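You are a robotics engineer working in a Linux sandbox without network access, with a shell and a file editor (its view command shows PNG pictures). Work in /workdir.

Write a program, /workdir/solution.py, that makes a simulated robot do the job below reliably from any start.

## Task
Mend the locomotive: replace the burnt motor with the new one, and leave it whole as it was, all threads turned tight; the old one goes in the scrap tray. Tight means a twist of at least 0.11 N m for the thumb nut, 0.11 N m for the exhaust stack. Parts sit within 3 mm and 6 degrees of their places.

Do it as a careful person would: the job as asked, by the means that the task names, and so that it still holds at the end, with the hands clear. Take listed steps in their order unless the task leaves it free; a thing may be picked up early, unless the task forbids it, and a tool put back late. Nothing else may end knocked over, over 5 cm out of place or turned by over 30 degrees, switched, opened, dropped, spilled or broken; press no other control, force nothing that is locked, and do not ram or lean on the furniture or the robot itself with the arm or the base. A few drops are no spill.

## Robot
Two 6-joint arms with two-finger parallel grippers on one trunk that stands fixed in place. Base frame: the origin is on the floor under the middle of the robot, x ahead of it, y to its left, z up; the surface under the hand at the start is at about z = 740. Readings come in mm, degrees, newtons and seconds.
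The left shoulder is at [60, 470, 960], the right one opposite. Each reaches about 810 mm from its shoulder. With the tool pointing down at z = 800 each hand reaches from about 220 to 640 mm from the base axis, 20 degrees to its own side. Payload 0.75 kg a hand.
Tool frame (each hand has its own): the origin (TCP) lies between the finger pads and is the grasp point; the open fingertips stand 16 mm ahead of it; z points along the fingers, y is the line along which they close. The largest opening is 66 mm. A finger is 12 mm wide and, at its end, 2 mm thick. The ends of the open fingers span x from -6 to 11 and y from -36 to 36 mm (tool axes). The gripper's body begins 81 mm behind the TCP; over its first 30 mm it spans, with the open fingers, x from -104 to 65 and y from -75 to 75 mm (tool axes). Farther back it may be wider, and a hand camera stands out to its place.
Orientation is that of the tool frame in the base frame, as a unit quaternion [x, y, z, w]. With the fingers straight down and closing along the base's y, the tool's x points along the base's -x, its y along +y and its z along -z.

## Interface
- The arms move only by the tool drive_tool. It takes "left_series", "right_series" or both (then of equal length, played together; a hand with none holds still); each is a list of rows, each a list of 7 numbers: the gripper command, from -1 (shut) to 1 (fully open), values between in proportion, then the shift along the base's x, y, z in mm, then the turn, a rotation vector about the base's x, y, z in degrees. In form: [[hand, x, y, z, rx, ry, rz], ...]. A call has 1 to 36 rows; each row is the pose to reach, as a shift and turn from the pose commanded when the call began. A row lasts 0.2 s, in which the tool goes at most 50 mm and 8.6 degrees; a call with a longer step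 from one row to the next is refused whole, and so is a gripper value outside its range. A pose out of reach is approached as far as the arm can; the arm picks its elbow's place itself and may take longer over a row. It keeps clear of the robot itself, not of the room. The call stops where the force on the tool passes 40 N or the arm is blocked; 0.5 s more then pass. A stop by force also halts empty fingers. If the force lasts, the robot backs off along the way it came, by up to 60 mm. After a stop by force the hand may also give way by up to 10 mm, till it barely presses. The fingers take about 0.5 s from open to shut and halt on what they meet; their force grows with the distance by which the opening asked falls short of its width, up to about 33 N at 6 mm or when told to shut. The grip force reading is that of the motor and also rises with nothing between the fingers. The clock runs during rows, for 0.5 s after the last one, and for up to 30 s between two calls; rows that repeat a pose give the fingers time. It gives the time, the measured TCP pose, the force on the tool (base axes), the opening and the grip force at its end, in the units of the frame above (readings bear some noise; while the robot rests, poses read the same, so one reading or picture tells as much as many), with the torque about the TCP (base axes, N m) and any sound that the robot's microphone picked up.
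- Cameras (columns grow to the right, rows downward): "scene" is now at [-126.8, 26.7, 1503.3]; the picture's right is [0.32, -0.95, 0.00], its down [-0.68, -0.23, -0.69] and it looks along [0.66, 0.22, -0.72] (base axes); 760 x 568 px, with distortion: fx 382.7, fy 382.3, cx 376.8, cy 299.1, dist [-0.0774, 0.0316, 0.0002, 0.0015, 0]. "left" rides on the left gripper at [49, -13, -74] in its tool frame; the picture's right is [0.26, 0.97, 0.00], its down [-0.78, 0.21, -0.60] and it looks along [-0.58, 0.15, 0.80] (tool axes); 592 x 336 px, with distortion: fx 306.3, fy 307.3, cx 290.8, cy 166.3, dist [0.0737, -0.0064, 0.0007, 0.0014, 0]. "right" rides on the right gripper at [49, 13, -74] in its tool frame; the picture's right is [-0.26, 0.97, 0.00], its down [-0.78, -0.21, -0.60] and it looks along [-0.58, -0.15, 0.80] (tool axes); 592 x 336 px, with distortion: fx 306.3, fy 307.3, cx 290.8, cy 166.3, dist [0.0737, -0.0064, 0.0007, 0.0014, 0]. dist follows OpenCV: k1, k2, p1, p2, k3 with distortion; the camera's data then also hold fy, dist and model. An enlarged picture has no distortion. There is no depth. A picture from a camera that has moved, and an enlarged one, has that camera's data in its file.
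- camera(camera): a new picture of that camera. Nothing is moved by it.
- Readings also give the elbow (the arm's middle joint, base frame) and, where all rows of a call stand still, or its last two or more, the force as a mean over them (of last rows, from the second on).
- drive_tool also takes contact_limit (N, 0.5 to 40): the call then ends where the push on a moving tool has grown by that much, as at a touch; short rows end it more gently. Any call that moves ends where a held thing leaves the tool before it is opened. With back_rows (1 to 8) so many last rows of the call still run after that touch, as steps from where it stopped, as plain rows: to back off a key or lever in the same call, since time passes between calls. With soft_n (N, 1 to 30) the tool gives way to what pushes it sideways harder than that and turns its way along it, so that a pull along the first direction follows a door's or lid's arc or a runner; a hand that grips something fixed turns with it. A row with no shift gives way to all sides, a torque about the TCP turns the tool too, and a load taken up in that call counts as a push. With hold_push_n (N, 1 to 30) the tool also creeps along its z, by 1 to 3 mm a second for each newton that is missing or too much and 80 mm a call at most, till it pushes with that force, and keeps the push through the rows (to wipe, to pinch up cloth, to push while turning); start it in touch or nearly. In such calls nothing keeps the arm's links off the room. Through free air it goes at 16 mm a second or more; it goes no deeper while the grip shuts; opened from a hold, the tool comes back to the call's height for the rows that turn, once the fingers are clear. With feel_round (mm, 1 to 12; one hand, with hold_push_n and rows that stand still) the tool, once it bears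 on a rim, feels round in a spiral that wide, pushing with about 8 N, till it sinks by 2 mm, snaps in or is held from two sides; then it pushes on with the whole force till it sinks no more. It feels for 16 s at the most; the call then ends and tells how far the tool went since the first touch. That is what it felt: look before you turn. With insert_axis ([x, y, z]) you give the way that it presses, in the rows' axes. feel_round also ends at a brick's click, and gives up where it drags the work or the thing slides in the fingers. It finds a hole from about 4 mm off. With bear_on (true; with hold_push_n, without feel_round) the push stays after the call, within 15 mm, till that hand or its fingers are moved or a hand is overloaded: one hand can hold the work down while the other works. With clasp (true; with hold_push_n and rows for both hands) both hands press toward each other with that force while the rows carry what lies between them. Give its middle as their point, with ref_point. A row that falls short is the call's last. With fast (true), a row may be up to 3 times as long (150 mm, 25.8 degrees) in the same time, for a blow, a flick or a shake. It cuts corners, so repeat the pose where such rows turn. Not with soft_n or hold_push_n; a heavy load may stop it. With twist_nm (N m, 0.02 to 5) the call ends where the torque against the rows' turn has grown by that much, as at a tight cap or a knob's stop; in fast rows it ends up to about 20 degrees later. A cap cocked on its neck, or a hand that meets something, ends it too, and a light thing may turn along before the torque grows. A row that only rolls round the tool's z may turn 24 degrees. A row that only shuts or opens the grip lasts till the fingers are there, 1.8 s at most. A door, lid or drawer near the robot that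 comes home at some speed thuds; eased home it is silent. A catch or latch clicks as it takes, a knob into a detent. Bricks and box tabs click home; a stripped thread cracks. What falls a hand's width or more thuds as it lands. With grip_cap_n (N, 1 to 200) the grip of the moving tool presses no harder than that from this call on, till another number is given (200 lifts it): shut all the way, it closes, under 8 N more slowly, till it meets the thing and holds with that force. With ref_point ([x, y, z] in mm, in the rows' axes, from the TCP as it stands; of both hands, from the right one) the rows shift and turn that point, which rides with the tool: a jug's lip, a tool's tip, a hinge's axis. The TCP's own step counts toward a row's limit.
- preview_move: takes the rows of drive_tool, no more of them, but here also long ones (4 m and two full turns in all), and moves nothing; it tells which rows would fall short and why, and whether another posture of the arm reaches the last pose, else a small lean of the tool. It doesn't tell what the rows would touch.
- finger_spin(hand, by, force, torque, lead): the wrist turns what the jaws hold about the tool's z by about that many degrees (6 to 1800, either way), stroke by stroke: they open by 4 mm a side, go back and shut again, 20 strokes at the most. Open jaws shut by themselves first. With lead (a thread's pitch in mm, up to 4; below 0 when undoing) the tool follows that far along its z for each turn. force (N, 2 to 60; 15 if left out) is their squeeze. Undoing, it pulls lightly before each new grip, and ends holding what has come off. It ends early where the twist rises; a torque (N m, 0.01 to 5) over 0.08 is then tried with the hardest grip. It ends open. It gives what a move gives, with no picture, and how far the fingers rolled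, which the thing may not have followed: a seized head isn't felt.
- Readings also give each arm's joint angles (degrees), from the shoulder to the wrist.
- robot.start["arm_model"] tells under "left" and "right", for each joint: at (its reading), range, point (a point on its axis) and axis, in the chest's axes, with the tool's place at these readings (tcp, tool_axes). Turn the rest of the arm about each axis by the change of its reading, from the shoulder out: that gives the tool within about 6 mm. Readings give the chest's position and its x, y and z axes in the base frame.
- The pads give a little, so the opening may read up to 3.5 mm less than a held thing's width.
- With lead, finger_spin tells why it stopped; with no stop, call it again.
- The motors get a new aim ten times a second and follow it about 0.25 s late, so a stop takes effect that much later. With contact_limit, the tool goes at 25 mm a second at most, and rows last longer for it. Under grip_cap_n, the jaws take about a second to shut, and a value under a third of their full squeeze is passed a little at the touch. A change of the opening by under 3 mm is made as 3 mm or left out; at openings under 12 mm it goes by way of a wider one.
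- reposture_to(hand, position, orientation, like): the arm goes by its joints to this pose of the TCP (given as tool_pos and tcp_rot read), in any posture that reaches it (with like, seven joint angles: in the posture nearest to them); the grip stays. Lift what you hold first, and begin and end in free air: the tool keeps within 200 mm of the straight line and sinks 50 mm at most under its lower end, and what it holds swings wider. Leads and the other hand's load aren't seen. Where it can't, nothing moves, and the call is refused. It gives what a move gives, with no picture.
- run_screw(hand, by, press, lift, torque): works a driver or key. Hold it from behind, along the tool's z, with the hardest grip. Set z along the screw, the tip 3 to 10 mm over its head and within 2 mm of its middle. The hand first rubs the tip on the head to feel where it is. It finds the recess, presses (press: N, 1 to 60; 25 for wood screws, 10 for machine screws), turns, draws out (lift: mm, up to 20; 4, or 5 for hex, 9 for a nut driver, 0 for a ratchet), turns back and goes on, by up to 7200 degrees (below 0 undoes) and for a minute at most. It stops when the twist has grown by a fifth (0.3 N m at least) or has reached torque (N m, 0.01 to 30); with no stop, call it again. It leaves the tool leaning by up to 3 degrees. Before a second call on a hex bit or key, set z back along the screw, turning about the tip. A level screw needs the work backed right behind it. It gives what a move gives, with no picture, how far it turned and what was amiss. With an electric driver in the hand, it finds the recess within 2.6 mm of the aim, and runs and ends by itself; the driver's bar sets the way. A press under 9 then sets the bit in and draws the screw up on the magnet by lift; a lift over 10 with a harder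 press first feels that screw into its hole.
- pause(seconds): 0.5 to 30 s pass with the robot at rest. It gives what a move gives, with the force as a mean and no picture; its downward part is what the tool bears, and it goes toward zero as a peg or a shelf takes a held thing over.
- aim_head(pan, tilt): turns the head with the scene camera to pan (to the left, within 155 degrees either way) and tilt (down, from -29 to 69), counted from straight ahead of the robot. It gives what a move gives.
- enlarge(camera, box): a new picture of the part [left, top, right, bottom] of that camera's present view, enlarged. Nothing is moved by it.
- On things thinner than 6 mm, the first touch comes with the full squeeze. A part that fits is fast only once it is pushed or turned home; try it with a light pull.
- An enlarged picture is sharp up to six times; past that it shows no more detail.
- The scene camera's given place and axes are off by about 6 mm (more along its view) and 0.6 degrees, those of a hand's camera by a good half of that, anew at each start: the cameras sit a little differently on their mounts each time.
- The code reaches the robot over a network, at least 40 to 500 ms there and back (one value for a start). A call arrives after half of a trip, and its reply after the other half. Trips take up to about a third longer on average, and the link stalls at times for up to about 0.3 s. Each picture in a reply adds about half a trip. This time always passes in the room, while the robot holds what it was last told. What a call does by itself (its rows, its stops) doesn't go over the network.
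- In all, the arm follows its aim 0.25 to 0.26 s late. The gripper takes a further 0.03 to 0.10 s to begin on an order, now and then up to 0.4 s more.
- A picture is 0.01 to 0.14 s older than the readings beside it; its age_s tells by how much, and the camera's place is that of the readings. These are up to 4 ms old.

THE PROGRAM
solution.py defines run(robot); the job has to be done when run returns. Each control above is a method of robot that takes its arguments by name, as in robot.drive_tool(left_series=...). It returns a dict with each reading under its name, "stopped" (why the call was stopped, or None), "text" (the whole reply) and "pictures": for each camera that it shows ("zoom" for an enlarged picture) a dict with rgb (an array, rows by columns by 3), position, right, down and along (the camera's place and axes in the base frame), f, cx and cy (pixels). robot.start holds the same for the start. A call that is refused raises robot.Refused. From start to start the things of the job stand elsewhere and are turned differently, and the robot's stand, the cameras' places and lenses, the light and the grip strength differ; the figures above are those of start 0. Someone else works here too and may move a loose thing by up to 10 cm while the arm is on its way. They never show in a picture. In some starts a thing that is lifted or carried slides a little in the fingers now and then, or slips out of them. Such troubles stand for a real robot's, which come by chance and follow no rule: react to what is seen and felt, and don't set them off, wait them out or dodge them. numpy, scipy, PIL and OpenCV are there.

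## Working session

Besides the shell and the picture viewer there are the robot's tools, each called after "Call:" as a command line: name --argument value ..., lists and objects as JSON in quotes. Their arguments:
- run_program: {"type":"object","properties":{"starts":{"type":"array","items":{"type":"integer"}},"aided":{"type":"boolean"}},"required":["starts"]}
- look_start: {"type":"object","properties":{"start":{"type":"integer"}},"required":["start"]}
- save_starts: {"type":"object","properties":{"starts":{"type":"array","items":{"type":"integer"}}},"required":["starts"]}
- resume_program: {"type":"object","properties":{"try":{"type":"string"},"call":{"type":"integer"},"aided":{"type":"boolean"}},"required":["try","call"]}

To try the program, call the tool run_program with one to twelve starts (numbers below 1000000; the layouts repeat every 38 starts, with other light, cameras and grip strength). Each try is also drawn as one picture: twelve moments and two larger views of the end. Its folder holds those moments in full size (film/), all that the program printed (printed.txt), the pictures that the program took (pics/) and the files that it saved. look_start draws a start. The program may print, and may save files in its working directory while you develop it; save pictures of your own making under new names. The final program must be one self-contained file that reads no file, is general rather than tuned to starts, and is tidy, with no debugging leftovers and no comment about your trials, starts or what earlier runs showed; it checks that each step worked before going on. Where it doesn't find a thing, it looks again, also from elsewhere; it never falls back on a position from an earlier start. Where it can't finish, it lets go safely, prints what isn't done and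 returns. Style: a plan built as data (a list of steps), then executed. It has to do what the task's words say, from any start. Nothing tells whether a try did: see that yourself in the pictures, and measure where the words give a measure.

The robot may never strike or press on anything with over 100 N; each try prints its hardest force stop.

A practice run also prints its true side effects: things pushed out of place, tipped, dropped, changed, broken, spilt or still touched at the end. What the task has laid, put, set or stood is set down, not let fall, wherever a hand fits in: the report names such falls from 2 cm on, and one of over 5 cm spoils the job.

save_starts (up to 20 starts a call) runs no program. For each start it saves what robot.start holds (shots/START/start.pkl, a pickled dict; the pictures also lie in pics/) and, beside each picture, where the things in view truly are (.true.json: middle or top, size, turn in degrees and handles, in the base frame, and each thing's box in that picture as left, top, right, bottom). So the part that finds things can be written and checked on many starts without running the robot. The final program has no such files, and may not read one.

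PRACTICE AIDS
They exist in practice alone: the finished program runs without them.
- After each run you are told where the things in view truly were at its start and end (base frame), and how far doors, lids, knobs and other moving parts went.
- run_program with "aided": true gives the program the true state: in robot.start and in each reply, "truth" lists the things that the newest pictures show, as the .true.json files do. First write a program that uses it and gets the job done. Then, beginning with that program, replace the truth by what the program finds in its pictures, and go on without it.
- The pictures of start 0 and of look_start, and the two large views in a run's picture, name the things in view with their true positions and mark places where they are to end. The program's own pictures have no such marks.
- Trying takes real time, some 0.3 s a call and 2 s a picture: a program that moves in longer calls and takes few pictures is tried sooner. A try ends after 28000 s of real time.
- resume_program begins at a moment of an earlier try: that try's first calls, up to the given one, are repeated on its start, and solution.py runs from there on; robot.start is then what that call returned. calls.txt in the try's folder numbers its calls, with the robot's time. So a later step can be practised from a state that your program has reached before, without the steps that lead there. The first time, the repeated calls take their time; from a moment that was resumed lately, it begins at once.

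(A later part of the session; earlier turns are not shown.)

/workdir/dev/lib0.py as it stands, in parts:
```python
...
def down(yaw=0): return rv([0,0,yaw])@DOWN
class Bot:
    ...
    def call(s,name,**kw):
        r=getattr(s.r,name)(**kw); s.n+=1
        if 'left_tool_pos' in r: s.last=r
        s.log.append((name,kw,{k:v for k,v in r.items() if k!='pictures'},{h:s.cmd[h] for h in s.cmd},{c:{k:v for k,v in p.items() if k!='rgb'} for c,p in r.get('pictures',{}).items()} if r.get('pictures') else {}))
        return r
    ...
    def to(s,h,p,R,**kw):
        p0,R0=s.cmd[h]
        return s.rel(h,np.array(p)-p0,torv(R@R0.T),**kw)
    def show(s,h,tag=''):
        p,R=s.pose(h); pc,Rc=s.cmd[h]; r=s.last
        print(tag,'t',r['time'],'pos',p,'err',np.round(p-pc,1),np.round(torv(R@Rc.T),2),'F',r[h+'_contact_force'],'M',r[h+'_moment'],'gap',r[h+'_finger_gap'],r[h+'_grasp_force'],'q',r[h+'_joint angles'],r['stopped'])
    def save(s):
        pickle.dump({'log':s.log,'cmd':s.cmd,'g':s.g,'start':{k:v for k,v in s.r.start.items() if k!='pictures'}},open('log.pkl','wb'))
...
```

```bash
cd /workdir; ls runs/003_start11 runs/003_start11/pics; head -12 runs/003_start11/printed.txt; tail -n +13 runs/003_start11/printed.txt | awk '{print}' | sed 's/M \[.*\] gap [0-9.]* [0-9.]*//' | head -52
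```

```text
runs/003_start11:
calls.txt
film
film.png
log.pkl
pics
printed.txt
solution.py

runs/003_start11/pics:
000_left.json
000_left.png
000_right.json
000_right.png
000_scene.json
000_scene.png
003_left.json
003_left.png
004_zoom.json
004_zoom.png
006_zoom.json
006_zoom.png
080_zoom.json
080_zoom.png
083_zoom.json
083_zoom.png
/workdir/runs/003_start11
 t 2.3 pos [ 302.5 -296.5 1055. ] err [2.5 3.5 5. ] [ 0.46  0.23 -0.11] F [4.6, 3.8, 2.6] M [0.05, -0.07, -0.05] gap 65.9 0.0 q [35.3, -11.6, 0.0, 103.7, 0.4, 87.8, 35.4] None
 t 4.4 pos [378.7 125.6 977.4] err [-6.3  2.6 -2.6] [0.46 0.46 0.23] F [-7.8, 6.5, -2.2] M [0.11, 0.02, 0.03] gap 65.9 0.0 q [47.2, 23.3, 0.0, 73.4, 0.0, 84.0, 47.4] None
taken
{'position': array([ 331.3,  111.9, 1051. ]), 'right': array([-0.2586,  0.9659,  0.0104]), 'down': array([0.779 , 0.2022, 0.5936]), 'along': array([ 0.5712,  0.1616, -0.8047]), 'f': 306.3, 'cx': 290.8, 'cy': 166.3, 'fy': 307.3, 'dist': array([ 0.0737, -0.0064,  0.0007,  0.0014,  0.    ]), 'model': 'radial', 'age_s': 0.041} ['stopped', 'text', 'taken', 'truth', 'pictures']
1.02 times; it has an f, cx and cy of its own
{'position': array([ 331.4,  111.9, 1051.1]), 'right': array([-0.2587,  0.9659,  0.0101]), 'down': array([0.7789, 0.2024, 0.5937]), 'along': array([ 0.5714,  0.1614, -0.8047]), 'f': 312.3, 'cx': 292.6, 'cy': 165.8, 'age_s': 0.029, 'rgb': (335, 592, 3)}
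1.69 times; it has an f, cx and cy of its own
{'position': array([ 331.5,  111.9, 1051.1]), 'right': array([-0.2588,  0.9659,  0.0098]), 'down': array([0.7787, 0.2026, 0.5938]), 'along': array([ 0.5715,  0.1612, -0.8046]), 'f': 518.1, 'cx': 287.5, 'cy': 164.5, 'age_s': 0.023, 'rgb': (335, 592, 3)}
0 1 t 7.1 pos [381.1 125.7 977. ] err [-5.9  2.7 -3. ] [0.34 0.34 0.23] F [-7.1, 6.9, -2.3] M [0.07, 0.0, 0.1] gap 65.9 0.1 q [47.0, 23.6, 0.0, 73.0, 0.0, 84.0, 47.2] None
0 1 t 8.1 pos [383.6 124.9 977.9] err [-5.4  1.9 -2.1] [0.23 0.23 0.23] F [-8.2, 7.3, -2.6] M [0.0, -0.1, 0.1] gap 65.9 0.0 q [46.8, 23.9, 0.0, 72.3, 0.0, 84.1, 47.0] None
0 1 t 9.2 pos [385.9 125.  977.8] err [-5.1  2.  -2.2] [0.34 0.23 0.23] F [-8.5, 7.5, -3.1] M [-0.04, -0.09, 0.09] gap 65.9 0.0 q [46.6, 24.2, 0.0, 71.8, 0.0, 84.3, 46.8] None
0 1 t 10.3 pos [387.7 124.7 977.2] err [-5.3  1.7 -2.8] [0.34 0.23 0.23] F [-8.5, 7.6, -2.4]  q [46.5, 24.6, 0.0, 71.3, 0.0, 84.4, 46.6] None
0 1 t 11.5 pos [390.  124.6 976.8] err [-5.   1.6 -3.2] [0.23 0.23 0.23] F [-7.7, 7.3, -2.8]  q [46.3, 24.9, 0.0, 70.9, 0.0, 84.6, 46.4] None
0 -1 t 12.5 pos [390.1 124.5 976.9] err [-2.9  1.5 -3.1] [0.23 0.23 0.23] F [-4.4, 3.9, -2.6]  q [46.3, 24.9, 0.0, 70.8, 0.0, 84.6, 46.4] None
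0 -1 t 13.6 pos [390.2 124.5 977. ] err [-0.8  1.5 -3. ] [0.23 0.23 0.23] F [-0.3, 0.2, -0.9]  q [46.3, 24.9, 0.0, 70.8, 0.0, 84.6, 46.4] None
0 -1 t 14.6 pos [390.  124.4 976.3] err [ 1.   1.4 -3.7] [0.23 0.23 0.23] F [4.9, -5.1, 3.0]  q [46.3, 24.9, 0.0, 71.0, 0.0, 84.4, 46.4] None
0 -1 t 15.8 pos [388.6 125.9 971.7] err [ 1.6  2.9 -8.3] [0.46 0.57 0.23] F [8.0, -8.0, 0.7]  q [46.3, 24.9, 0.0, 71.9, 0.1, 84.0, 46.5] None
0 -1 t 16.8 pos [386.6 124.8 971. ] err [ 1.6  1.8 -9. ] [0.57 0.57 0.23] F [8.4, -7.7, 1.3]  q [46.5, 24.9, 0.0, 72.0, 0.1, 84.0, 46.7] None
0 -1 t 17.9 pos [384.5 125.5 970.3] err [ 1.5  2.5 -9.7] [0.69 0.57 0.34] F [8.7, -8.6, 1.5]  q [46.7, 24.6, 0.0, 72.7, 0.1, 83.7, 46.9] None
0 -1 t 18.9 pos [383.  124.7 970.7] err [ 2.   1.7 -9.3] [0.57 0.57 0.34] F [7.8, -7.6, 1.4]  q [46.9, 24.4, 0.0, 72.9, 0.1, 83.6, 47.1] None
0 -1 t 20.1 pos [380.9 125.1 971.2] err [ 1.9  2.1 -8.8] [0.57 0.57 0.34] F [9.7, -8.1, 1.7]  q [47.0, 24.1, 0.0, 73.4, 0.1, 83.5, 47.3] None
0 -1 t 21.2 pos [379.2 124.4 971.3] err [ 2.2  1.4 -8.7] [0.69 0.57 0.23] F [8.7, -8.5, 0.8]  q [47.3, 23.9, 0.0, 73.6, 0.1, 83.5, 47.5] None
0 -1 t 22.3 pos [377.9 125.3 971.1] err [ 2.9  2.3 -8.9] [0.57 0.57 0.34] F [8.6, -7.1, 1.8]  q [47.3, 23.6, 0.0, 74.1, 0.1, 83.2, 47.5] None
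0 1 t 23.3 pos [377.  125.  970.8] err [ 0.   2.  -9.2] [0.57 0.57 0.23] F [3.7, -3.3, -1.1]  q [47.4, 23.6, 0.0, 74.2, 0.1, 83.1, 47.6] None
0 1 t 24.3 pos [376.5 125.5 971.2] err [-2.5  2.5 -8.8] [0.8  0.8  0.23] F [-2.5, 4.6, -3.1]  q [47.4, 23.6, 0.0, 74.1, 0.1, 83.4, 47.6] None
0 1 t 25.5 pos [376.6 125.2 971.5] err [-4.4  2.2 -8.5] [0.69 0.69 0.23] F [-4.1, 3.4, -3.1]  q [47.4, 23.6, 0.0, 74.1, 0.1, 83.4, 47.6] None
0 1 t 26.5 pos [378.1 124.1 974.6] err [-4.9  1.1 -5.4] [0.46 0.57 0.23] F [-6.9, 6.4, -3.2]  q [47.4, 23.6, 0.0, 73.5, 0.1, 83.6, 47.5] None
0 1 t 27.6 pos [379.6 124.2 977.2] err [-5.4  1.2 -2.8] [0.23 0.34 0.23] F [-7.2, 7.2, -3.5]  q [47.2, 23.6, 0.0, 73.0, 0.1, 83.9, 47.4] None
1 1 t 28.8 pos [381.5 124.9 977.1] err [-3.5 -0.1 -2.9] [0.23 0.23 0.23] F [0.0, 1.2, 0.5]  q [47.0, 23.6, 0.0, 73.0, 0.1, 83.8, 47.2] None
1 1 t 29.9 pos [382.9 125.6 977. ] err [-2.1 -1.4 -3. ] [0.11 0.11 0.23] F [3.2, -4.6, 2.7]  q [46.8, 23.6, 0.0, 73.0, 0.1, 83.6, 47.0] None
1 1 t 31.0 pos [383.  127.7 974.2] err [-2.  -1.3 -5.8] [0.34 0.34 0.23] F [5.0, -7.0, 1.6]  q [46.6, 23.6, 0.0, 73.5, 0.1, 83.4, 46.8] None
1 1 t 32.0 pos [383.3 129.9 972.4] err [-1.7 -1.1 -7.6] [0.57 0.46 0.23] F [6.9, -7.9, 1.7]  q [46.4, 23.6, 0.0, 73.9, 0.1, 83.3, 46.5] None
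1 1 t 33.1 pos [382.6 130.8 971.3] err [-2.4 -2.2 -8.7] [0.57 0.57 0.23] F [7.7, -9.5, 1.6]  q [46.4, 23.4, 0.0, 74.3, 0.1, 83.2, 46.5] None
1 -1 t 34.2 pos [382.5 130.9 971.4] err [-2.5 -0.1 -8.6] [0.57 0.57 0.23] F [5.8, -7.6, 0.5]  q [46.4, 23.4, 0.0, 74.4, 0.1, 83.1, 46.5] None
1 -1 t 35.3 pos [382.4 131.1 971.5] err [-2.6  2.1 -8.5] [0.57 0.69 0.23] F [-1.7, 2.2, -2.6]  q [46.4, 23.4, 0.0, 74.4, 0.1, 83.2, 46.5] None
1 -1 t 36.5 pos [382.9 130.6 973.5] err [-2.1  3.6 -6.5] [0.46 0.57 0.23] F [-4.8, 4.9, -3.6]  q [46.4, 23.4, 0.0, 74.0, 0.1, 83.5, 46.5] None
1 -1 t 37.5 pos [383.6 129.5 976. ] err [-1.4  4.5 -4. ] [0.34 0.46 0.23] F [-5.9, 6.4, -2.8]  q [46.4, 23.4, 0.0, 73.5, 0.1, 83.7, 46.5] None
1 -1 t 38.7 pos [383.9 128.9 977.8] err [-1.1  5.9 -2.2] [0.23 0.34 0.23] F [-6.7, 8.3, -2.7]  q [46.4, 23.4, 0.0, 73.1, 0.1, 83.9, 46.6] None
1 -1 t 39.7 pos [383.5 126.8 977.6] err [-1.5  5.8 -2.4] [0.23 0.34 0.23] F [-6.1, 8.3, -3.0]  q [46.7, 23.7, 0.0, 72.8, 0.1, 84.0, 46.9] None
1 -1 t 40.8 pos [384.  124.5 977.3] err [-1.   5.5 -2.7] [0.23 0.34 0.34] F [-7.1, 8.7, -2.7]  q [46.8, 24.1, 0.0, 72.1, 0.1, 84.2, 47.1] None
1 -1 t 41.9 pos [384.7 122.5 978.3] err [-0.3  5.5 -1.7] [0.23 0.34 0.34] F [-6.4, 8.0, -2.6]  q [46.9, 24.4, 0.0, 71.4, 0.1, 84.5, 47.2] None
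1 -1 t 43.0 pos [384.1 120.2 978. ] err [-0.9  5.2 -2. ] [0.23 0.34 0.34] F [-7.1, 8.9, -1.9]  q [47.1, 24.7, 0.0, 71.0, 0.1, 84.6, 47.3] None
1 -1 t 44.0 pos [383.9 119.  977.7] err [-1.1  6.  -2.3] [0.23 0.34 0.34] F [-7.1, 8.2, -2.9]  q [47.3, 24.9, 0.0, 70.8, 0.1, 84.7, 47.5] None
1 1 t 45.1 pos [383.9 118.8 977.8] err [-1.1  3.8 -2.2] [0.23 0.23 0.34] F [-4.3, 5.4, -1.2]  q [47.3, 24.9, 0.0, 70.7, 0.1, 84.7, 47.5] None
1 1 t 46.2 pos [384.1 118.6 977.7] err [-0.9  1.6 -2.3] [0.11 0.23 0.34] F [1.2, -1.0, 0.4]  q [47.3, 24.9, 0.0, 70.7, 0.1, 84.6, 47.5] None
1 1 t 47.2 pos [383.8 119.  976.2] err [-1.2  0.  -3.8] [0.23 0.34 0.34] F [4.8, -6.1, 2.3]  q [47.3, 24.9, 0.0, 71.1, 0.1, 84.4, 47.5] None
1 1 t 48.3 pos [383.  120.1 973.5] err [-2.  -0.9 -6.5] [0.46 0.46 0.23] F [6.5, -7.8, 2.0]  q [47.3, 24.9, 0.0, 71.5, 0.1, 84.2, 47.4] None
1 1 t 49.4 pos [383.  122.3 970.4] err [-2.  -0.7 -9.6] [0.69 0.69 0.23] F [8.3, -8.7, 1.8]  q [47.1, 24.9, 0.0, 72.2, 0.1, 83.9, 47.3] None
2 1 t 50.5 pos [382.4 123.2 970.6] err [ -2.6   0.2 -11.4] [0.92 0.92 0.23] F [2.0, -1.8, -1.9]  q [47.1, 24.9, 0.0, 72.2, 0.1, 84.2, 47.2] None
2 1 t 51.6 pos [381.7 124.1 970.8] err [ -3.3   1.1 -13.2] [1.03 1.15 0.23] F [0.6, -0.9, -3.9]  q [47.0, 24.8, 0.0, 72.2, 0.1, 84.6, 47.2] None
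2 1 t 52.7 pos [381.4 124.7 971.9] err [ -3.6   1.7 -14.1] [1.26 1.37 0.23] F [-0.8, -0.2, -4.1]  q [47.0, 24.8, 0.0, 72.1, 0.1, 84.9, 47.2] None
2 1 t 53.7 pos [381.7 124.4 974.2] err [ -3.3   1.4 -13.8] [1.15 1.26 0.34] F [-1.7, 0.9, -3.5]  q [47.0, 24.8, 0.0, 71.6, 0.1, 85.3, 47.2] None
2 1 t 54.9 pos [381.1 124.8 975.4] err [ -3.9   1.8 -14.6] [1.26 1.26 0.34] F [0.0, 0.6, -4.6]  q [47.0, 24.7, 0.0, 71.5, 0.1, 85.6, 47.2] None
2 -1 t 56.0 pos [382.4 123.8 976.8] err [ -2.6   0.8 -11.2] [1.03 1.03 0.34] F [4.1, -5.7, -0.8]  q [47.0, 24.7, 0.0, 71.2, 0.1, 85.5, 47.2] None
2 -1 t 57.1 pos [383.1 123.1 977.1] err [-1.9  0.1 -8.9] [0.69 0.69 0.23] F [4.9, -5.9, -0.1]  q [47.0, 24.7, 0.0, 71.2, 0.1, 85.2, 47.2] None
2 -1 t 58.2 pos [383.6 122.8 976.2] err [-1.4 -0.2 -7.8] [0.57 0.57 0.23] F [7.6, -8.0, 1.0]  q [47.0, 24.7, 0.0, 71.4, 0.1, 84.7, 47.2] None
2 -1 t 59.3 pos [383.5 122.6 974.6] err [-1.5 -0.4 -7.4] [0.46 0.57 0.34] F [6.2, -8.3, 1.1]  q [47.0, 24.6, 0.0, 71.8, 0.1, 84.4, 47.2] None
2 -1 t 60.3 pos [383.9 122.6 973.4] err [-1.1 -0.4 -6.6] [0.34 0.46 0.34] F [5.3, -6.7, 1.6]  q [47.0, 24.6, 0.0, 72.0, 0.1, 84.0, 47.2] None
2 -1 t 61.4 pos [384.1 122.1 972.9] err [-0.9 -0.9 -5.1] [0.34 0.34 0.34] F [4.9, -6.1, 1.7]  q [47.0, 24.6, 0.0, 72.2, 0.1, 83.7, 47.2] None
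2 -1 t 62.5 pos [384.2 122.  971.1] err [-0.8 -1.  -4.9] [0.23 0.34 0.34] F [5.8, -6.2, 1.8]  q [47.0, 24.6, 0.0, 72.5, 0.1, 83.3, 47.2] None
2 -1 t 63.5 pos [383.6 123.1 969. ] err [-1.4  0.1 -5. ] [0.34 0.46 0.34] F [3.6, -5.2, 1.8]  q [47.0, 24.6, 0.0, 73.0, 0.1, 83.0, 47.2] None
2 -1 t 64.6 pos [383.6 122.8 967.5] err [-1.4 -0.2 -4.5] [0.23 0.34 0.34] F [5.7, -7.0, 2.2]  q [47.0, 24.6, 0.0, 73.2, 0.1, 82.6, 47.2] None
2 -1 t 65.8 pos [383.8 122.8 966.1] err [-1.2 -0.2 -3.9] [0.23 0.34 0.34] F [4.6, -4.7, 2.9]  q [47.0, 24.6, 0.0, 73.5, 0.1, 82.2, 47.2] None
```

View /workdir/runs/003_start11/pics/003_left.png

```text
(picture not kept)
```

View /workdir/runs/003_start11/pics/080_zoom.png

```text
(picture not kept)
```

View /workdir/runs/003_start11/pics/083_zoom.png

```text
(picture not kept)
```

```bash
cd /workdir; cat > dev/kin.py <<'EOF'
import numpy as np
from scipy.spatial.transform import Rotation as Rot
def rv(v): return Rot.from_rotvec(np.radians(v)).as_matrix()
def torv(R): return np.degrees(Rot.from_matrix(R).as_rotvec())
J=[0,1,3,4,5,6]
class Kin:
    def __init__(s,m,chest=(0,0,960)):
        s.at=np.array(m['at'])[J]; s.pt=np.array(m['point'])[J]+chest; s.ax=np.array(m['axis'])[J]
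        s.ax/=np.linalg.norm(s.ax,axis=1)[:,None]
        s.tcp=np.array(m['tcp'])+chest; s.R=Rot.from_matrix(np.array(m['tool_axes']).T).as_matrix()
    def fk(s,q,jac=False):
        R=np.eye(3); t=np.zeros(3); A=[];P=[]
        for i in range(6):
            A.append(R@s.ax[i]); P.append(R@s.pt[i]+t)
            Ri=rv(s.ax[i]*(q[i]-s.at[i])); t=t+R@(s.pt[i]-Ri@s.pt[i]); R=R@Ri
        p=R@s.tcp+t
        if not jac: return p,R@s.R
        A=np.array(A);P=np.array(P)
        return p,R@s.R,np.vstack([np.cross(A,p-P).T*np.pi/180,A.T])
    def ik(s,p,R,q):
        q=np.array(q,float)
        for i in range(30):
            p1,R1,Jm=s.fk(q,True); e=np.r_[p-p1,torv(R@R1.T)]
            dq=np.linalg.solve(Jm.T@Jm+1e-4*np.eye(6),Jm.T@e); q+=dq*min(1,15/np.abs(dq).max())
            if np.abs(dq).max()<1e-4: break
        return q
EOF
cat > /tmp/a.py <<'EOF'
import sys; sys.path.insert(0,'/workdir/dev')
from kin import *; import pickle
np.set_printoptions(precision=2,suppress=True,linewidth=200)
d=pickle.load(open('runs/003_start11/log.pkl','rb'))
k=Kin(d['start']['arm_model']['left'],np.array(d['start']['chest position']))
print(d['start']['arm_model']['left'])
for name,kw,r,cmd,_ in d['log']:
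    if name!='drive_tool': continue
    q=np.array(r['left_joint angles'])[J]; p=np.array(r['left_tool_pos']); R=Rot.from_quat(r['left_tcp_rot']).as_matrix()
    p1,R1=k.fk(q); qm=k.ik(p,R,q); qc=k.ik(*cmd['left'],q)
    print(p1-p, 'qm',qm,'c-m',qc-qm, 'c-q',qc-q)
EOF
python3 /tmp/a.py
```

```text
{'at': [49.27, 1.36, 0.0, 79.75, 0.04, 100.13, 49.11], 'range': [[-175.0, 175.0], [-104.0, 70.0], [0.0, 0.0], [2.0, 178.0], [-175.0, 175.0], [-105.0, 126.0], [-175.0, 175.0]], 'point': [[60.0, 470.0, -48.0], [60.0, 470.0, 0.0], [60.0, 470.0, 0.0], [103.5, 419.5, 298.5], [232.4, 269.8, 329.4], [296.9, 194.9, 344.9], [295.3, 196.5, 240.2]], 'axis': [[0.0, 0.0, -1.0], [0.7578, 0.6525, 0.0], [0.0, 0.0, 0.0], [0.7578, 0.6525, 0.0], [-0.6446, 0.7487, -0.1546], [0.7579, 0.6524, -0.0007], [0.0146, -0.0159, 0.9998]], 'slides': [False, False, False, False, False, False, False], 'tcp': [294.0, 198.1, 145.2], 'tool_axes': [[-0.9999, 0.002, 0.0139], [0.0022, 0.9999, 0.0159], [-0.0138, 0.0159, -0.9998]]}
[0.26 0.07 0.11] qm [ 49.31   1.34  79.79   0.04 100.12  49.16] c-m [-0.01  0.01  0.01 -0.   -0.02 -0.01] c-q [ 0.   -0.05  0.1   0.04 -0.1   0.05]
[ 0.11  0.4  -0.02] qm [47.22 23.33 73.35  0.06 84.   47.39] c-m [-0.33  0.78 -1.73 -0.03  0.31 -0.56] c-q [-0.32  0.81 -1.79  0.03  0.31 -0.57]
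[ 0.09  0.15 -0.01] qm [47.   23.55 73.08  0.05 83.89 47.18] c-m [-0.29  0.85 -1.93 -0.02  0.6  -0.52] c-q [-0.29  0.8  -1.86  0.03  0.49 -0.54]
[0.56 0.18 0.24] qm [46.85 23.89 72.36  0.04 84.11 47.02] c-m [-0.31  0.8  -1.69 -0.01  0.56 -0.54] c-q [-0.27  0.8  -1.63  0.03  0.57 -0.52]
[0.44 0.18 0.46] qm [46.67 24.28 71.76 -0.04 84.4  46.86] c-m [-0.31  0.72 -1.57  0.07  0.45 -0.54] c-q [-0.24  0.8  -1.61  0.03  0.55 -0.49]
[ 0.47 -0.24  0.34] qm [46.54 24.61 71.36 -0.04 84.48 46.72] c-m [-0.35  0.69 -1.65  0.07  0.55 -0.58] c-q [-0.31  0.7  -1.59  0.03  0.63 -0.46]
[0.07 0.28 0.32] qm [46.31 24.91 70.95  0.04 84.5  46.49] c-m [-0.29  0.69 -1.73 -0.01  0.71 -0.52] c-q [-0.28  0.7  -1.68  0.03  0.62 -0.43]
[0.24 0.09 0.74] qm [46.31 24.94 70.88  0.04 84.54 46.49] c-m [-0.12  0.36 -1.18 -0.01  0.49 -0.35] c-q [-0.11  0.4  -1.09  0.03  0.43 -0.26]
[0.14 0.09 0.64] qm [46.3  24.95 70.84  0.04 84.56 46.48] c-m [ 0.06  0.05 -0.65 -0.01  0.28 -0.17] c-q [ 0.06  0.1  -0.61  0.03  0.25 -0.09]
[0.27 0.27 0.3 ] qm [46.33 24.95 70.98  0.04 84.43 46.51] c-m [ 0.21 -0.25 -0.31 -0.01  0.23 -0.02] c-q [ 0.23 -0.2  -0.33  0.03  0.27  0.08]
[-0.14  0.16  0.23] qm [46.29 24.92 71.91  0.13 83.93 46.46] c-m [ 0.42 -0.52 -0.76 -0.1   0.56  0.2 ] c-q [ 0.41 -0.5  -0.76 -0.07  0.49  0.16]
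[0.37 0.42 0.41] qm [46.59 24.88 72.11  0.06 83.85 46.76] c-m [ 0.3  -0.77 -0.5  -0.02  0.46  0.07] c-q [ 0.38 -0.79 -0.39 -0.07  0.31  0.13]
[-0.04 -0.04 -0.02] qm [46.74 24.55 72.78 -0.02 83.6  47.04] c-m [ 0.32 -0.73 -0.7   0.05  0.54 -0.03] c-q [ 0.36 -0.79 -0.62 -0.07  0.44  0.11]
[-0.1   0.01  0.2 ] qm [46.91 24.38 72.97  0.06 83.49 47.2 ] c-m [ 0.33 -0.85 -0.43 -0.03  0.48 -0.01] c-q [ 0.34 -0.87 -0.36 -0.07  0.37  0.09]
[ 0.18  0.36 -0.4 ] qm [47.06 24.   73.48  0.06 83.36 47.35] c-m [ 0.36 -0.76 -0.48 -0.03  0.44  0.02] c-q [ 0.42 -0.86 -0.41 -0.07  0.3   0.07]
[-0.52  0.02  0.11] qm [47.3  23.93 73.58 -0.01 83.42 47.49] c-m [ 0.29 -0.97 -0.14  0.04  0.22  0.06] c-q [ 0.3  -0.95 -0.16 -0.07  0.14  0.05]
[ 0.03 -0.07  0.19] qm [47.31 23.55 74.22  0.07 83.08 47.6 ] c-m [ 0.47 -0.88 -0.33 -0.04  0.4   0.13] c-q [ 0.48 -0.93 -0.21 -0.07  0.28  0.23]
[ 0.28 -0.27 -0.03] qm [47.42 23.48 74.39  0.07 82.98 47.59] c-m [ 0.18 -0.52 -0.95 -0.04  0.66 -0.04] c-q [ 0.2  -0.65 -0.76 -0.07  0.54 -0.05]
[ 0.36 -0.31  0.1 ] qm [47.41 23.55 74.19  0.08 83.42 47.59] c-m [ 0.   -0.32 -1.2  -0.05  0.38 -0.22] c-q [ 0.02 -0.36 -1.11 -0.07  0.4  -0.23]
[ 0.26 -0.01 -0.2 ] qm [47.43 23.49 74.24  0.08 83.28 47.61] c-m [-0.19  0.04 -1.7  -0.04  0.69 -0.42] c-q [-0.16 -0.07 -1.56 -0.07  0.57 -0.41]
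[-0.03 -0.23 -0.21] qm [47.36 23.6  73.45  0.15 83.7  47.52] c-m [-0.3   0.21 -1.38 -0.11  0.44 -0.51] c-q [-0.34  0.21 -1.42 -0.07  0.54 -0.49]
[ 0.37  0.04 -0.22] qm [47.22 23.5  73.12  0.13 83.82 47.39] c-m [-0.34  0.61 -1.5  -0.1   0.5  -0.56] c-q [-0.32  0.51 -1.39 -0.07  0.41 -0.57]
[-0.09  0.2  -0.12] qm [47.03 23.61 72.96  0.04 83.79 47.21] c-m [-0.31  0.19 -0.85 -0.01  0.34 -0.54] c-q [-0.28  0.19 -0.89 -0.07  0.33 -0.53]
[ 0.19  0.12 -0.02] qm [46.85 23.59 73.02  0.04 83.59 47.03] c-m [-0.3  -0.1  -0.42 -0.01  0.36 -0.53] c-q [-0.25 -0.11 -0.4  -0.07  0.35 -0.5 ]
[0.36 0.13 0.19] qm [46.66 23.59 73.56  0.05 83.38 46.84] c-m [-0.28 -0.41 -0.47 -0.02  0.39 -0.51] c-q [-0.21 -0.42 -0.41 -0.07  0.37 -0.46]
[ 0.35  0.01 -0.08] qm [46.49 23.52 74.   -0.03 83.24 46.67] c-m [-0.27 -0.65 -0.44  0.06  0.36 -0.51] c-q [-0.18 -0.73 -0.33 -0.07  0.29 -0.33]
[0.1  0.1  0.59] qm [46.44 23.38 74.45  0.05 83.02 46.61] c-m [-0.39 -0.8  -0.41 -0.02  0.4  -0.62] c-q [-0.35 -0.83 -0.26 -0.07  0.22 -0.5 ]
[ 0.16  0.05 -0.02] qm [46.44 23.34 74.48  0.05 83.02 46.61] c-m [-0.22 -0.47 -0.92 -0.02  0.58 -0.45] c-q [-0.18 -0.53 -0.83 -0.07  0.49 -0.33]
[ 0.02  0.1  -0.12] qm [46.39 23.35 74.45  0.14 83.12 46.56] c-m [-0.01 -0.18 -1.36 -0.11  0.65 -0.22] c-q [-0.01 -0.22 -1.31 -0.07  0.57 -0.16]
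[-0.05  0.15 -0.05] qm [46.39 23.33 74.1   0.13 83.33 46.56] c-m [ 0.16  0.16 -1.5  -0.1   0.62 -0.06] c-q [ 0.15  0.09 -1.4  -0.07  0.45  0.  ]
[0.19 0.26 0.04] qm [46.43 23.41 73.49  0.13 83.7  46.59] c-m [ 0.29  0.38 -1.38 -0.1   0.43  0.08] c-q [ 0.32  0.39 -1.39 -0.07  0.43  0.17]
[0.54 0.18 0.31] qm [46.45 23.38 73.19  0.12 83.87 46.62] c-m [ 0.43  0.72 -1.57 -0.09  0.45  0.21] c-q [ 0.48  0.71 -1.49 -0.07  0.41  0.23]
[-0.19 -0.12 -0.4 ] qm [46.66 23.65 72.8   0.13 83.98 46.83] c-m [ 0.39  0.77 -1.69 -0.09  0.52  0.17] c-q [ 0.35  0.72 -1.69 -0.07  0.5   0.1 ]
[ 0.27 -0.04  0.23] qm [46.81 24.09 72.17  0.13 84.18 47.09] c-m [ 0.4   0.65 -1.56 -0.1   0.51  0.07] c-q [ 0.41  0.64 -1.49 -0.07  0.49  0.06]
[0.24 0.03 0.38] qm [46.91 24.48 71.35  0.13 84.61 47.2 ] c-m [ 0.46  0.58 -1.25 -0.1   0.27  0.13] c-q [ 0.47  0.66 -1.31 -0.07  0.38  0.12]
[0.55 0.21 0.27] qm [47.15 24.76 70.96  0.13 84.72 47.44] c-m [ 0.38  0.62 -1.38 -0.1   0.36  0.05] c-q [ 0.44  0.68 -1.42 -0.07  0.48  0.19]
[-0.13 -0.1  -0.06] qm [47.27 24.93 70.74  0.13 84.76 47.55] c-m [ 0.43  0.78 -1.69 -0.1   0.51  0.09] c-q [ 0.4   0.8  -1.75 -0.07  0.58  0.15]
[ 0.14 -0.19  0.36] qm [47.32 24.9  70.77  0.05 84.69 47.61] c-m [ 0.22  0.48 -1.2  -0.01  0.39 -0.13] c-q [ 0.24  0.48 -1.12 -0.07  0.38 -0.01]
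[ 0.18 -0.25  0.46] qm [47.29 24.9  70.79  0.12 84.58 47.57] c-m [ 0.09  0.16 -0.7  -0.09  0.3  -0.25] c-q [ 0.07  0.16 -0.61 -0.07  0.28 -0.18]
[-0.14  0.02 -0.12] qm [47.28 24.95 71.    0.13 84.49 47.56] c-m [-0.06 -0.21 -0.4  -0.1   0.2  -0.4 ] c-q [-0.09 -0.16 -0.49 -0.07  0.29 -0.34]
[ 0.04 -0.4   0.5 ] qm [47.29 24.9  71.59  0.06 84.19 47.46] c-m [-0.24 -0.48 -0.48 -0.03  0.31 -0.46] c-q [-0.25 -0.48 -0.39 -0.07  0.3  -0.4 ]
[ 0.02 -0.14 -0.02] qm [47.1  24.88 72.23  0.07 83.9  47.28] c-m [-0.22 -0.77 -0.62 -0.04  0.42 -0.44] c-q [-0.22 -0.79 -0.59 -0.07  0.41 -0.47]
[-0.09 -0.27 -0.2 ] qm [47.08 24.89 72.18  0.08 84.26 47.25] c-m [-0.19 -0.82 -0.89 -0.05  0.41 -0.42] c-q [-0.22 -0.83 -0.9  -0.07  0.47 -0.37]
[0.25 0.43 0.46] qm [47.03 24.82 72.26  0.17 84.49 47.19] c-m [-0.14 -0.79 -1.28 -0.14  0.54 -0.36] c-q [-0.12 -0.77 -1.23 -0.07  0.43 -0.36]
[ 0.12  0.29 -0.1 ] qm [47.   24.89 71.93  0.18 85.07 47.16] c-m [-0.11 -0.9  -1.28 -0.15  0.33 -0.33] c-q [-0.12 -0.81 -1.45 -0.07  0.49 -0.36]
[0.26 0.11 0.19] qm [47.   24.81 71.63  0.18 85.3  47.28] c-m [-0.11 -0.85 -1.31 -0.15  0.46 -0.44] c-q [-0.12 -0.84 -1.28 -0.07  0.46 -0.36]
[0.41 0.2  0.36] qm [47.05 24.69 71.58  0.1  85.54 47.34] c-m [-0.17 -0.77 -1.6  -0.07  0.58 -0.5 ] c-q [-0.12 -0.78 -1.51 -0.07  0.52 -0.36]
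[0.17 0.06 0.48] qm [47.02 24.76 71.19  0.09 85.53 47.31] c-m [-0.14 -0.81 -0.87 -0.06  0.22 -0.48] c-q [-0.12 -0.74 -0.88 -0.07  0.26 -0.36]
[ 0.18 -0.01  0.16] qm [47.03 24.6  71.38  0.07 85.02 47.2 ] c-m [-0.14 -0.61 -0.73 -0.04  0.38 -0.37] c-q [-0.12 -0.71 -0.55 -0.07  0.19 -0.36]
[ 0.32 -0.39 -0.  ] qm [47.01 24.62 71.52  0.06 84.7  47.19] c-m [-0.13 -0.6  -0.55 -0.03  0.34 -0.35] c-q [-0.12 -0.67 -0.43 -0.07  0.33 -0.36]
[0.01 0.25 0.35] qm [47.   24.62 71.84  0.14 84.3  47.29] c-m [-0.12 -0.55 -0.55 -0.11  0.37 -0.45] c-q [-0.12 -0.53 -0.5  -0.07  0.27 -0.37]
[ 0.   -0.17  0.5 ] qm [46.97 24.58 72.12  0.14 83.89 47.25] c-m [-0.09 -0.48 -0.51 -0.1   0.42 -0.42] c-q [-0.12 -0.49 -0.39 -0.07  0.31 -0.37]
[-0.04  0.16 -0.04] qm [47.03 24.64 72.12  0.05 83.75 47.32] c-m [-0.15 -0.49 -0.19 -0.02  0.2  -0.49] c-q [-0.12 -0.45 -0.27 -0.07  0.25 -0.37]
[-0.03  0.15  0.2 ] qm [47.   24.66 72.44  0.13 83.33 47.28] c-m [-0.11 -0.46 -0.21 -0.1   0.27 -0.44] c-q [-0.12 -0.4  -0.26 -0.07  0.3  -0.37]
[-0.14 -0.2  -0.29] qm [46.96 24.58 72.98  0.14 83.04 47.24] c-m [-0.07 -0.33 -0.44 -0.1   0.2  -0.4 ] c-q [-0.12 -0.35 -0.46 -0.07  0.24 -0.37]
[ 0.24 -0.31  0.16] qm [46.98 24.55 73.31  0.13 82.57 47.26] c-m [-0.1  -0.25 -0.47 -0.1   0.32 -0.43] c-q [-0.12 -0.3  -0.35 -0.07  0.29 -0.37]
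[ 0.13 -0.4   0.  ] qm [46.97 24.62 73.47  0.13 82.34 47.25] c-m [-0.08 -0.27 -0.33 -0.1   0.19 -0.41] c-q [-0.12 -0.25 -0.36 -0.07  0.34 -0.37]
[-0.23 -0.08 -0.41] qm [46.99 24.55 73.6   0.05 82.37 47.28] c-m [-0.11 -0.25 -0.76 -0.02  0.52 -0.45] c-q [-0.12 -0.3  -0.75 -0.07  0.49 -0.37]
[-0.18  0.04 -0.49] qm [46.97 24.56 73.57  0.15 82.79 47.13] c-m [-0.08 -0.31 -1.03 -0.11  0.45 -0.3 ] c-q [-0.12 -0.35 -1.06 -0.07  0.44 -0.37]
[0.53 0.51 0.56] qm [47.   24.52 73.57  0.07 82.91 47.18] c-m [-0.12 -0.32 -1.34 -0.04  0.69 -0.34] c-q [-0.02 -0.3  -1.26 -0.07  0.6  -0.37]
[0.51 0.17 0.58] qm [46.97 24.49 73.63  0.08 83.21 47.25] c-m [-0.08 -0.34 -1.7  -0.05  0.74 -0.42] c-q [-0.02 -0.35 -1.57 -0.07  0.65 -0.37]
[0.2  0.56 0.1 ] qm [46.94 24.52 72.89  0.16 83.84 47.22] c-m [-0.05 -0.41 -1.27 -0.13  0.47 -0.38] c-q [-0.02 -0.39 -1.29 -0.07  0.41 -0.37]
[ 0.09  0.38 -0.18] qm [46.93 24.44 72.86  0.23 83.86 46.85] c-m [-0.04 -0.33 -1.25 -0.2   0.45 -0.02] c-q [-0.02 -0.39 -1.19 -0.17  0.31  0.03]
[ 0.26  0.04 -0.19] qm [46.93 24.41 72.81 -0.02 83.71 46.89] c-m [-0.05 -0.3  -1.19  0.05  0.6  -0.06] c-q [-0.02 -0.39 -1.09  0.03  0.51  0.03]
```

```bash
cd /workdir; cat > solution.py <<'EOF'
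import sys,os; sys.path.insert(0,'/workdir/dev')
from lib0 import *
def run(robot):
    b=Bot(robot)
    C=np.array([385,55,0.])
    b.to('right',[300,-300,1050],down())
    b.call('enlarge',camera='scene',box=[330,290,470,395])
    def shot(h,p,R):
        b.to(h,C+p,R); b.show(h)
        b.call('camera',camera=h)
    h='left'
    shot(h,[-60,0,1000],down())
    shot(h,[-50,60,950],down())
    shot(h,[-50,-50,930],down())
    shot(h,[-90,0,900],down())
    shot(h,[-100,0,880],rv([0,-20,0])@down())
    shot(h,[-50,60,980],down(-45))
    shot(h,[0,110,960],down(-90))
    shot(h,[0,30,960],down(-90))
    shot(h,[40,60,960],down(-135))
    shot(h,[-60,100,1000],down(0))
    b.to('left',[250,350,1050],down())
    b.call('enlarge',camera='scene',box=[330,290,470,395])
    h='right'
    shot(h,[-60,-50,1000],down())
    shot(h,[-50,-80,930],down())
    shot(h,[-50,-100,950],down(45))
    shot(h,[0,-130,940],down(90))
    shot(h,[0,-60,940],down(90))
    shot(h,[30,-120,940],down(135))
    b.save()
EOF
```

```text
(no output)
```

Call:
run_program --starts '[11]'

```text
start 11: the program ran to its end; ended at 50 s after 36 calls; force stops 0; side effects: none; picture: runs/004_start11/film.png
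truly, at the start (base frame, mm): new motor middle [407.0, 303.0, 774.0], turned -78.0 degrees; engine bonnet middle [385.0, 27.0, 825.0], turned -90.0 degrees; locomotive cab middle [385.0, 123.0, 846.0], turned -90.0 degrees; exhaust stack middle [385.0, -31.0, 872.0], turned -90.0 degrees; scrap tray top [435.0, -235.0, 756.0], turned 90.0 degrees; locomotive chassis middle [385.0, 55.0, 814.0], turned -90.0 degrees; locomotive project board middle [350.0, 55.0, 760.0], turned -90.0 degrees; scrap tray middle [435.0, -235.0, 763.0], turned -90.0 degrees; locomotive leaflet middle [644.0, 68.0, 873.0], turned -96.0 degrees
truly, at the end (base frame, mm): new motor middle [407.0, 303.0, 774.0], turned -78.0 degrees; engine bonnet middle [385.0, 27.0, 825.0], turned -90.0 degrees; locomotive cab middle [385.0, 123.0, 846.0], turned -90.0 degrees; exhaust stack middle [385.0, -31.0, 872.0], turned -90.0 degrees; scrap tray top [435.0, -235.0, 756.0], turned 90.0 degrees; locomotive chassis middle [385.0, 55.0, 814.0], turned -90.0 degrees; locomotive project board middle [350.0, 55.0, 760.0], turned -90.0 degrees; scrap tray middle [435.0, -235.0, 763.0], turned -90.0 degrees; locomotive leaflet middle [644.0, 68.0, 873.0], turned -96.0 degrees
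.2, 75.7, 52.7] None
 t 9.3 pos [332.5  10.6 925. ] err [-2.5  5.6 -5. ] [ 0.46  0.11 -0.23] F [-6.5, 11.1, -1.8] M [0.0, -0.02, -0.07] gap 65.9 0.1 q [59.4, 39.6, 0.0, 55.9, -0.1, 85.0, 59.2] None
 t 11.3 pos [295.1  57.8 890.7] err [ 0.1  2.8 -9.3] [ 0.92  0.34 -0.  ] F [6.1, -8.2, -2.1] M [0.02, 0.06, -0.09] gap 65.9 0.0 q [60.4, 28.7, 0.0, 81.6, -0.1, 70.6, 60.4] None
 t 13.4 pos [283.5  58.5 871.3] err [-1.5  3.5 -8.7] [ 0.98  0.55 -0.29] F [4.0, -10.0, -1.7] M [0.08, 0.02, -0.01] gap 65.9 0.1 q [69.3, 25.1, 0.0, 94.2, -22.3, 56.4, 80.5] None
 t 16.4 pos [331.7 117.9 971.9] err [-3.3  2.9 -8.1] [0.23 1.15 0.44] F [-3.9, 3.6, -2.3] M [-0.05, -0.07, 0.07] gap 65.9 0.1 q [52.0, 18.7, 0.0, 81.5, 0.7, 80.7, 7.3] None
 t 19.2 pos [382.9 165.1 961.9] err [-2.1  0.1  1.9] [-0.16  1.62  0.32] F [-1.6, 1.6, 1.1] M [-0.06, -0.03, 0.11] gap 65.9 0.1 q [42.8, 19.0, 0.0, 83.0, 1.2, 79.0, -47.1] None
 t 21.1 pos [382.5  89.9 956.6] err [-2.5  4.9 -3.4] [ 0.24  1.86 -0.16] F [-7.1, 9.5, -2.1] M [-0.07, 0.0, -0.08] gap 65.9 0.1 q [49.2, 30.8, 0.0, 65.1, 1.1, 85.5, -41.2] None
 t 23.9 pos [420.3 116.3 957.4] err [-4.7  1.3 -2.6] [0.97 2.14 0.18] F [-10.0, 8.9, -2.2] M [-0.11, -0.01, 0.05] gap 65.9 0.1 q [44.2, 33.0, 0.0, 61.2, 0.7, 88.0, -90.7] None
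 t 29.6 pos [326.7 156.4 995.6] err [ 1.7  1.4 -4.4] [0.23 0.46 0.  ] F [7.0, -7.3, 2.2] M [0.02, 0.11, -0.1] gap 65.9 0.1 q [49.5, 11.3, 0.0, 87.8, 0.3, 81.4, 49.4] None
 t 36.2 pos [ 326.2    2.5 1000.1] err [ 1.2 -2.5  0.1] [-0.23  0.11  0.  ] F [-6.5, -12.3, -4.5] M [0.01, 0.05, 0.15] gap 65.9 0.0 q [60.6, 43.8, 0.0, 33.9, 0.0, 102.8, 60.5] None
 t 38.2 pos [333.5 -24.2 921.2] err [-1.5  0.8 -8.8] [-0.8   0.34 -0.11] F [6.7, 12.0, -0.2] M [-0.02, 0.03, -0.08] gap 65.9 0.1 q [58.5, 37.3, 0.0, 60.7, 0.0, 82.9, 58.5] None
 t 41.1 pos [332.9 -42.7 942.1] err [-2.1  2.3 -7.9] [-0.27  1.25 -0.23] F [6.3, 9.0, -0.4] M [0.09, -0.05, -0.08] gap 65.9 0.0 q [57.1, 32.8, 0.0, 64.5, 0.9, 83.7, 12.1] None
 t 44.0 pos [381.3 -75.3 941.6] err [-3.7 -0.3  1.6] [-0.32  2.11 -0.16] F [-7.5, -7.3, -1.7] M [0.04, -0.08, -0.08] gap 65.9 0.0 q [50.3, 33.8, 0.0, 62.9, 1.4, 84.9, -39.7] None
 t 46.0 pos [385.7  -8.3 938.6] err [ 0.7 -3.3 -1.4] [-0.49  2.11 -0.16] F [-8.2, -11.8, -2.3] M [-0.04, -0.01, 0.08] gap 65.9 0.1 q [54.3, 52.1, 0.0, 30.0, 1.4, 99.5, -35.4] None
 t 48.8 pos [413.2 -63.3 929.1] err [ -1.8   1.7 -10.9] [-2.2   2.77 -0.18] F [10.5, 13.1, 0.5] M [0.04, 0.08, -0.1] gap 65.9 0.0 q [48.8, 43.9, 0.0, 47.4, 0.6, 92.2, -86.0] None
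```

```bash
cd /workdir; cat > dev/mont.py <<'EOF'
import sys
from PIL import Image, ImageDraw
def mont(files,out='/tmp/m.png',cols=3,w=592):
    ims=[Image.open(f).convert('RGB') if isinstance(f,str) else Image.fromarray(f) for f in files]
    ims=[im.resize((w,round(im.height*w/im.width)),Image.LANCZOS) if im.width!=w else im for im in ims]
    h=max(im.height for im in ims); rows=(len(ims)+cols-1)//cols
    W=Image.new('RGB',(min(cols,len(ims))*w,rows*h))
    for i,im in enumerate(ims):
        ImageDraw.Draw(im).text((3,3),files[i].split('/')[-1] if isinstance(files[i],str) else str(i),fill=(255,255,0))
        W.paste(im,((i%cols)*w,(i//cols)*h))
    W.save(out)
if __name__=='__main__':
    mont(sys.argv[3:],cols=int(sys.argv[1]),w=int(sys.argv[2]))
EOF
ls runs; ls runs/004*/pics/*.png | tr '\n' ' '; python3 dev/mont.py 4 480 $(ls runs/004*/pics/*{left,right}.png | grep -v 000_ | sort)
```

```text
002_start0
003_start11
004_start11
runs/004_start11/pics/000_left.png runs/004_start11/pics/000_right.png runs/004_start11/pics/000_scene.png runs/004_start11/pics/002_zoom.png runs/004_start11/pics/005_left.png runs/004_start11/pics/007_left.png runs/004_start11/pics/009_left.png runs/004_start11/pics/012_left.png runs/004_start11/pics/014_left.png runs/004_start11/pics/017_left.png runs/004_start11/pics/019_left.png runs/004_start11/pics/021_left.png runs/004_start11/pics/024_left.png runs/004_start11/pics/027_left.png runs/004_start11/pics/029_zoom.png runs/004_start11/pics/032_right.png runs/004_start11/pics/034_right.png runs/004_start11/pics/036_right.png runs/004_start11/pics/039_right.png runs/004_start11/pics/041_right.png runs/004_start11/pics/044_right.png 
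```

View /tmp/m.png

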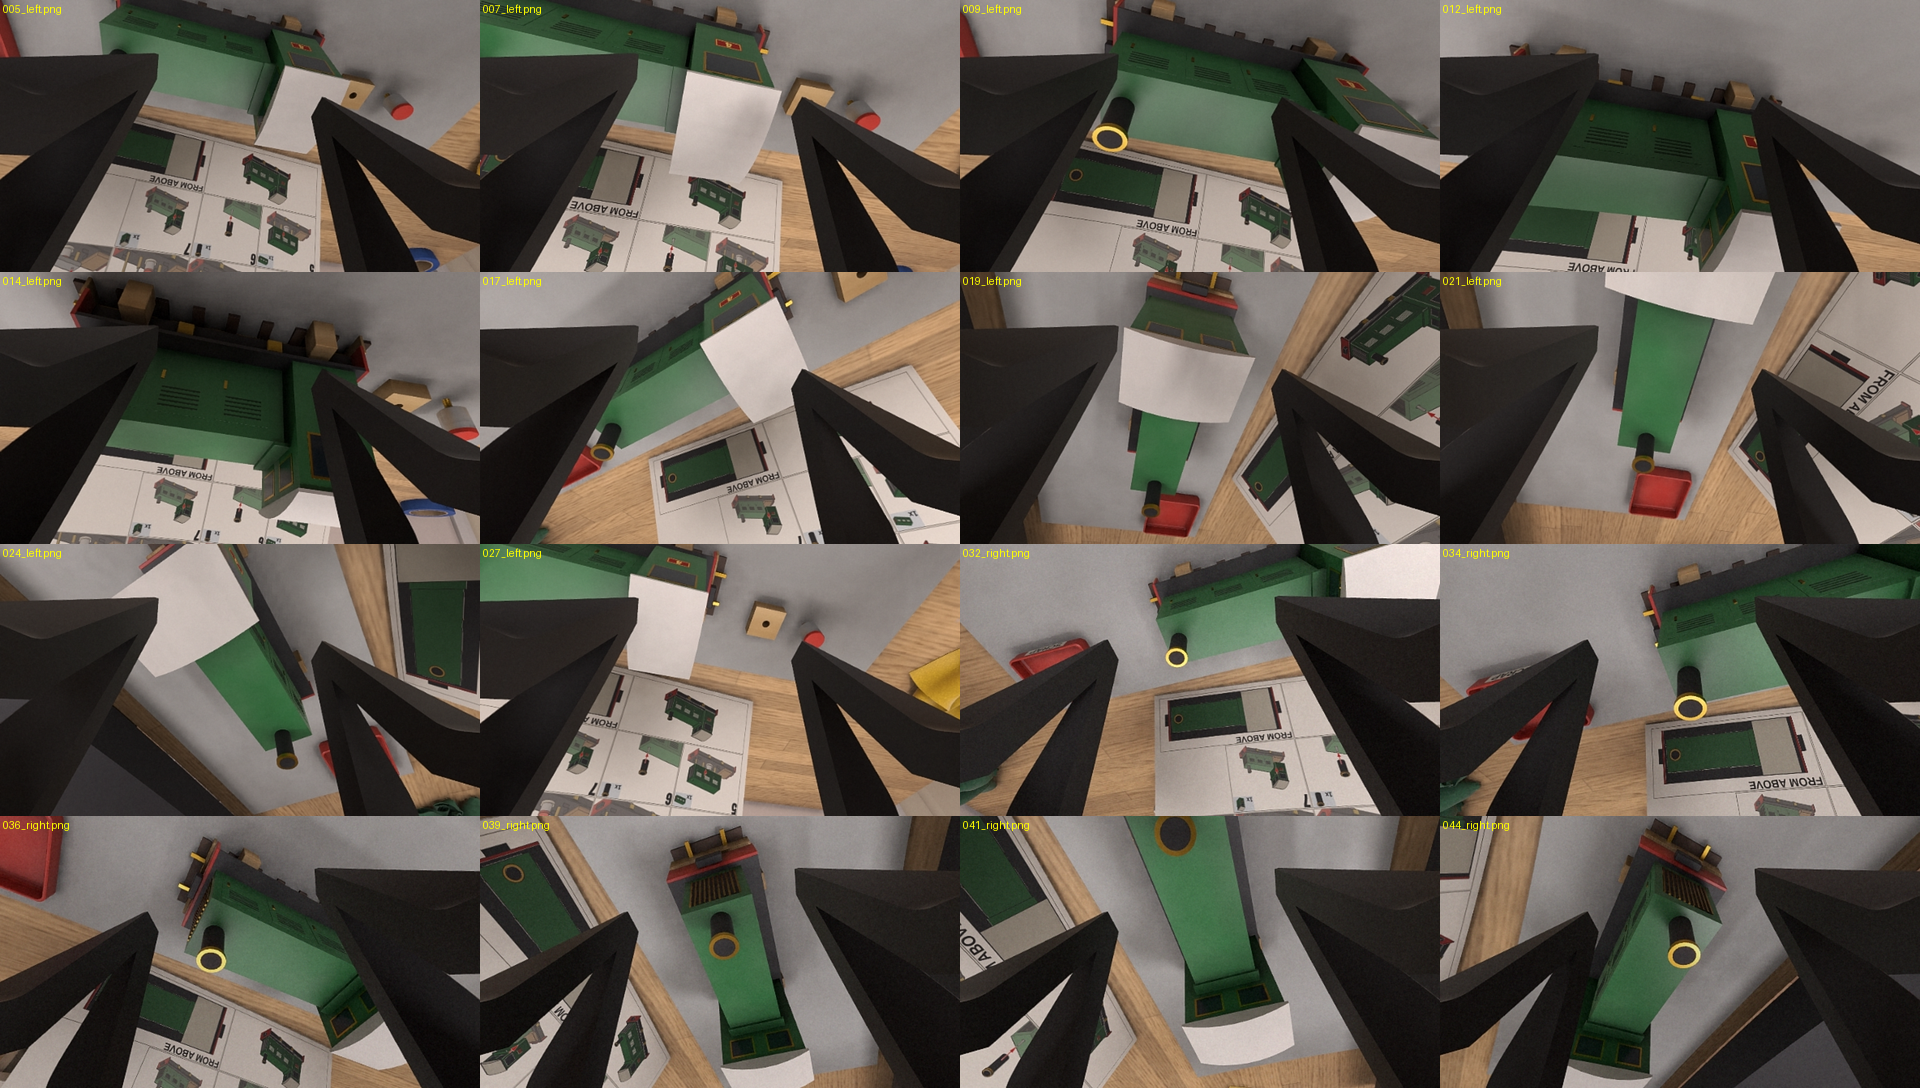

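```bash
cd /workdir; cat > dev/crop.py <<'EOF'
import sys
from PIL import Image, ImageDraw
import numpy as np
def crop(f,box,k,out='/tmp/c.png',grid=20,gamma=1.0):
    im=Image.open(f).convert('RGB').crop(box); im=im.resize((im.width*k,im.height*k),Image.BICUBIC)
    if gamma!=1: im=Image.fromarray((255*(np.asarray(im)/255.)**gamma).astype('uint8'))
    d=ImageDraw.Draw(im)
    for x in range(-(-box[0]//grid)*grid,box[2],grid):
        X=(x-box[0]+.5)*k; d.text((X+2,0),str(x),fill=(255,255,0))
        for y in range(-(-box[1]//grid)*grid,box[3],grid):
            Y=(y-box[1]+.5)*k; d.ellipse((X-1,Y-1,X+1,Y+1),fill=(0,255,255))
    for y in range(-(-box[1]//grid)*grid,box[3],grid):
        d.text((0,(y-box[1]+.5)*k),str(y),fill=(255,255,0))
    im.save(out)
if __name__=='__main__':
    crop(sys.argv[1],[int(x) for x in sys.argv[2].split(',')],int(sys.argv[3]),sys.argv[4],gamma=float(sys.argv[5]) if len(sys.argv)>5 else 1)
EOF
python3 dev/crop.py runs/002_start0/pics/008_zoom.png 50,200,380,480 4 /tmp/c1.png 0.6;python3 dev/crop.py runs/002_start0/pics/008_zoom.png 380,280,680,560 4 /tmp/c2.png 0.6
```

```text
(no output)
```

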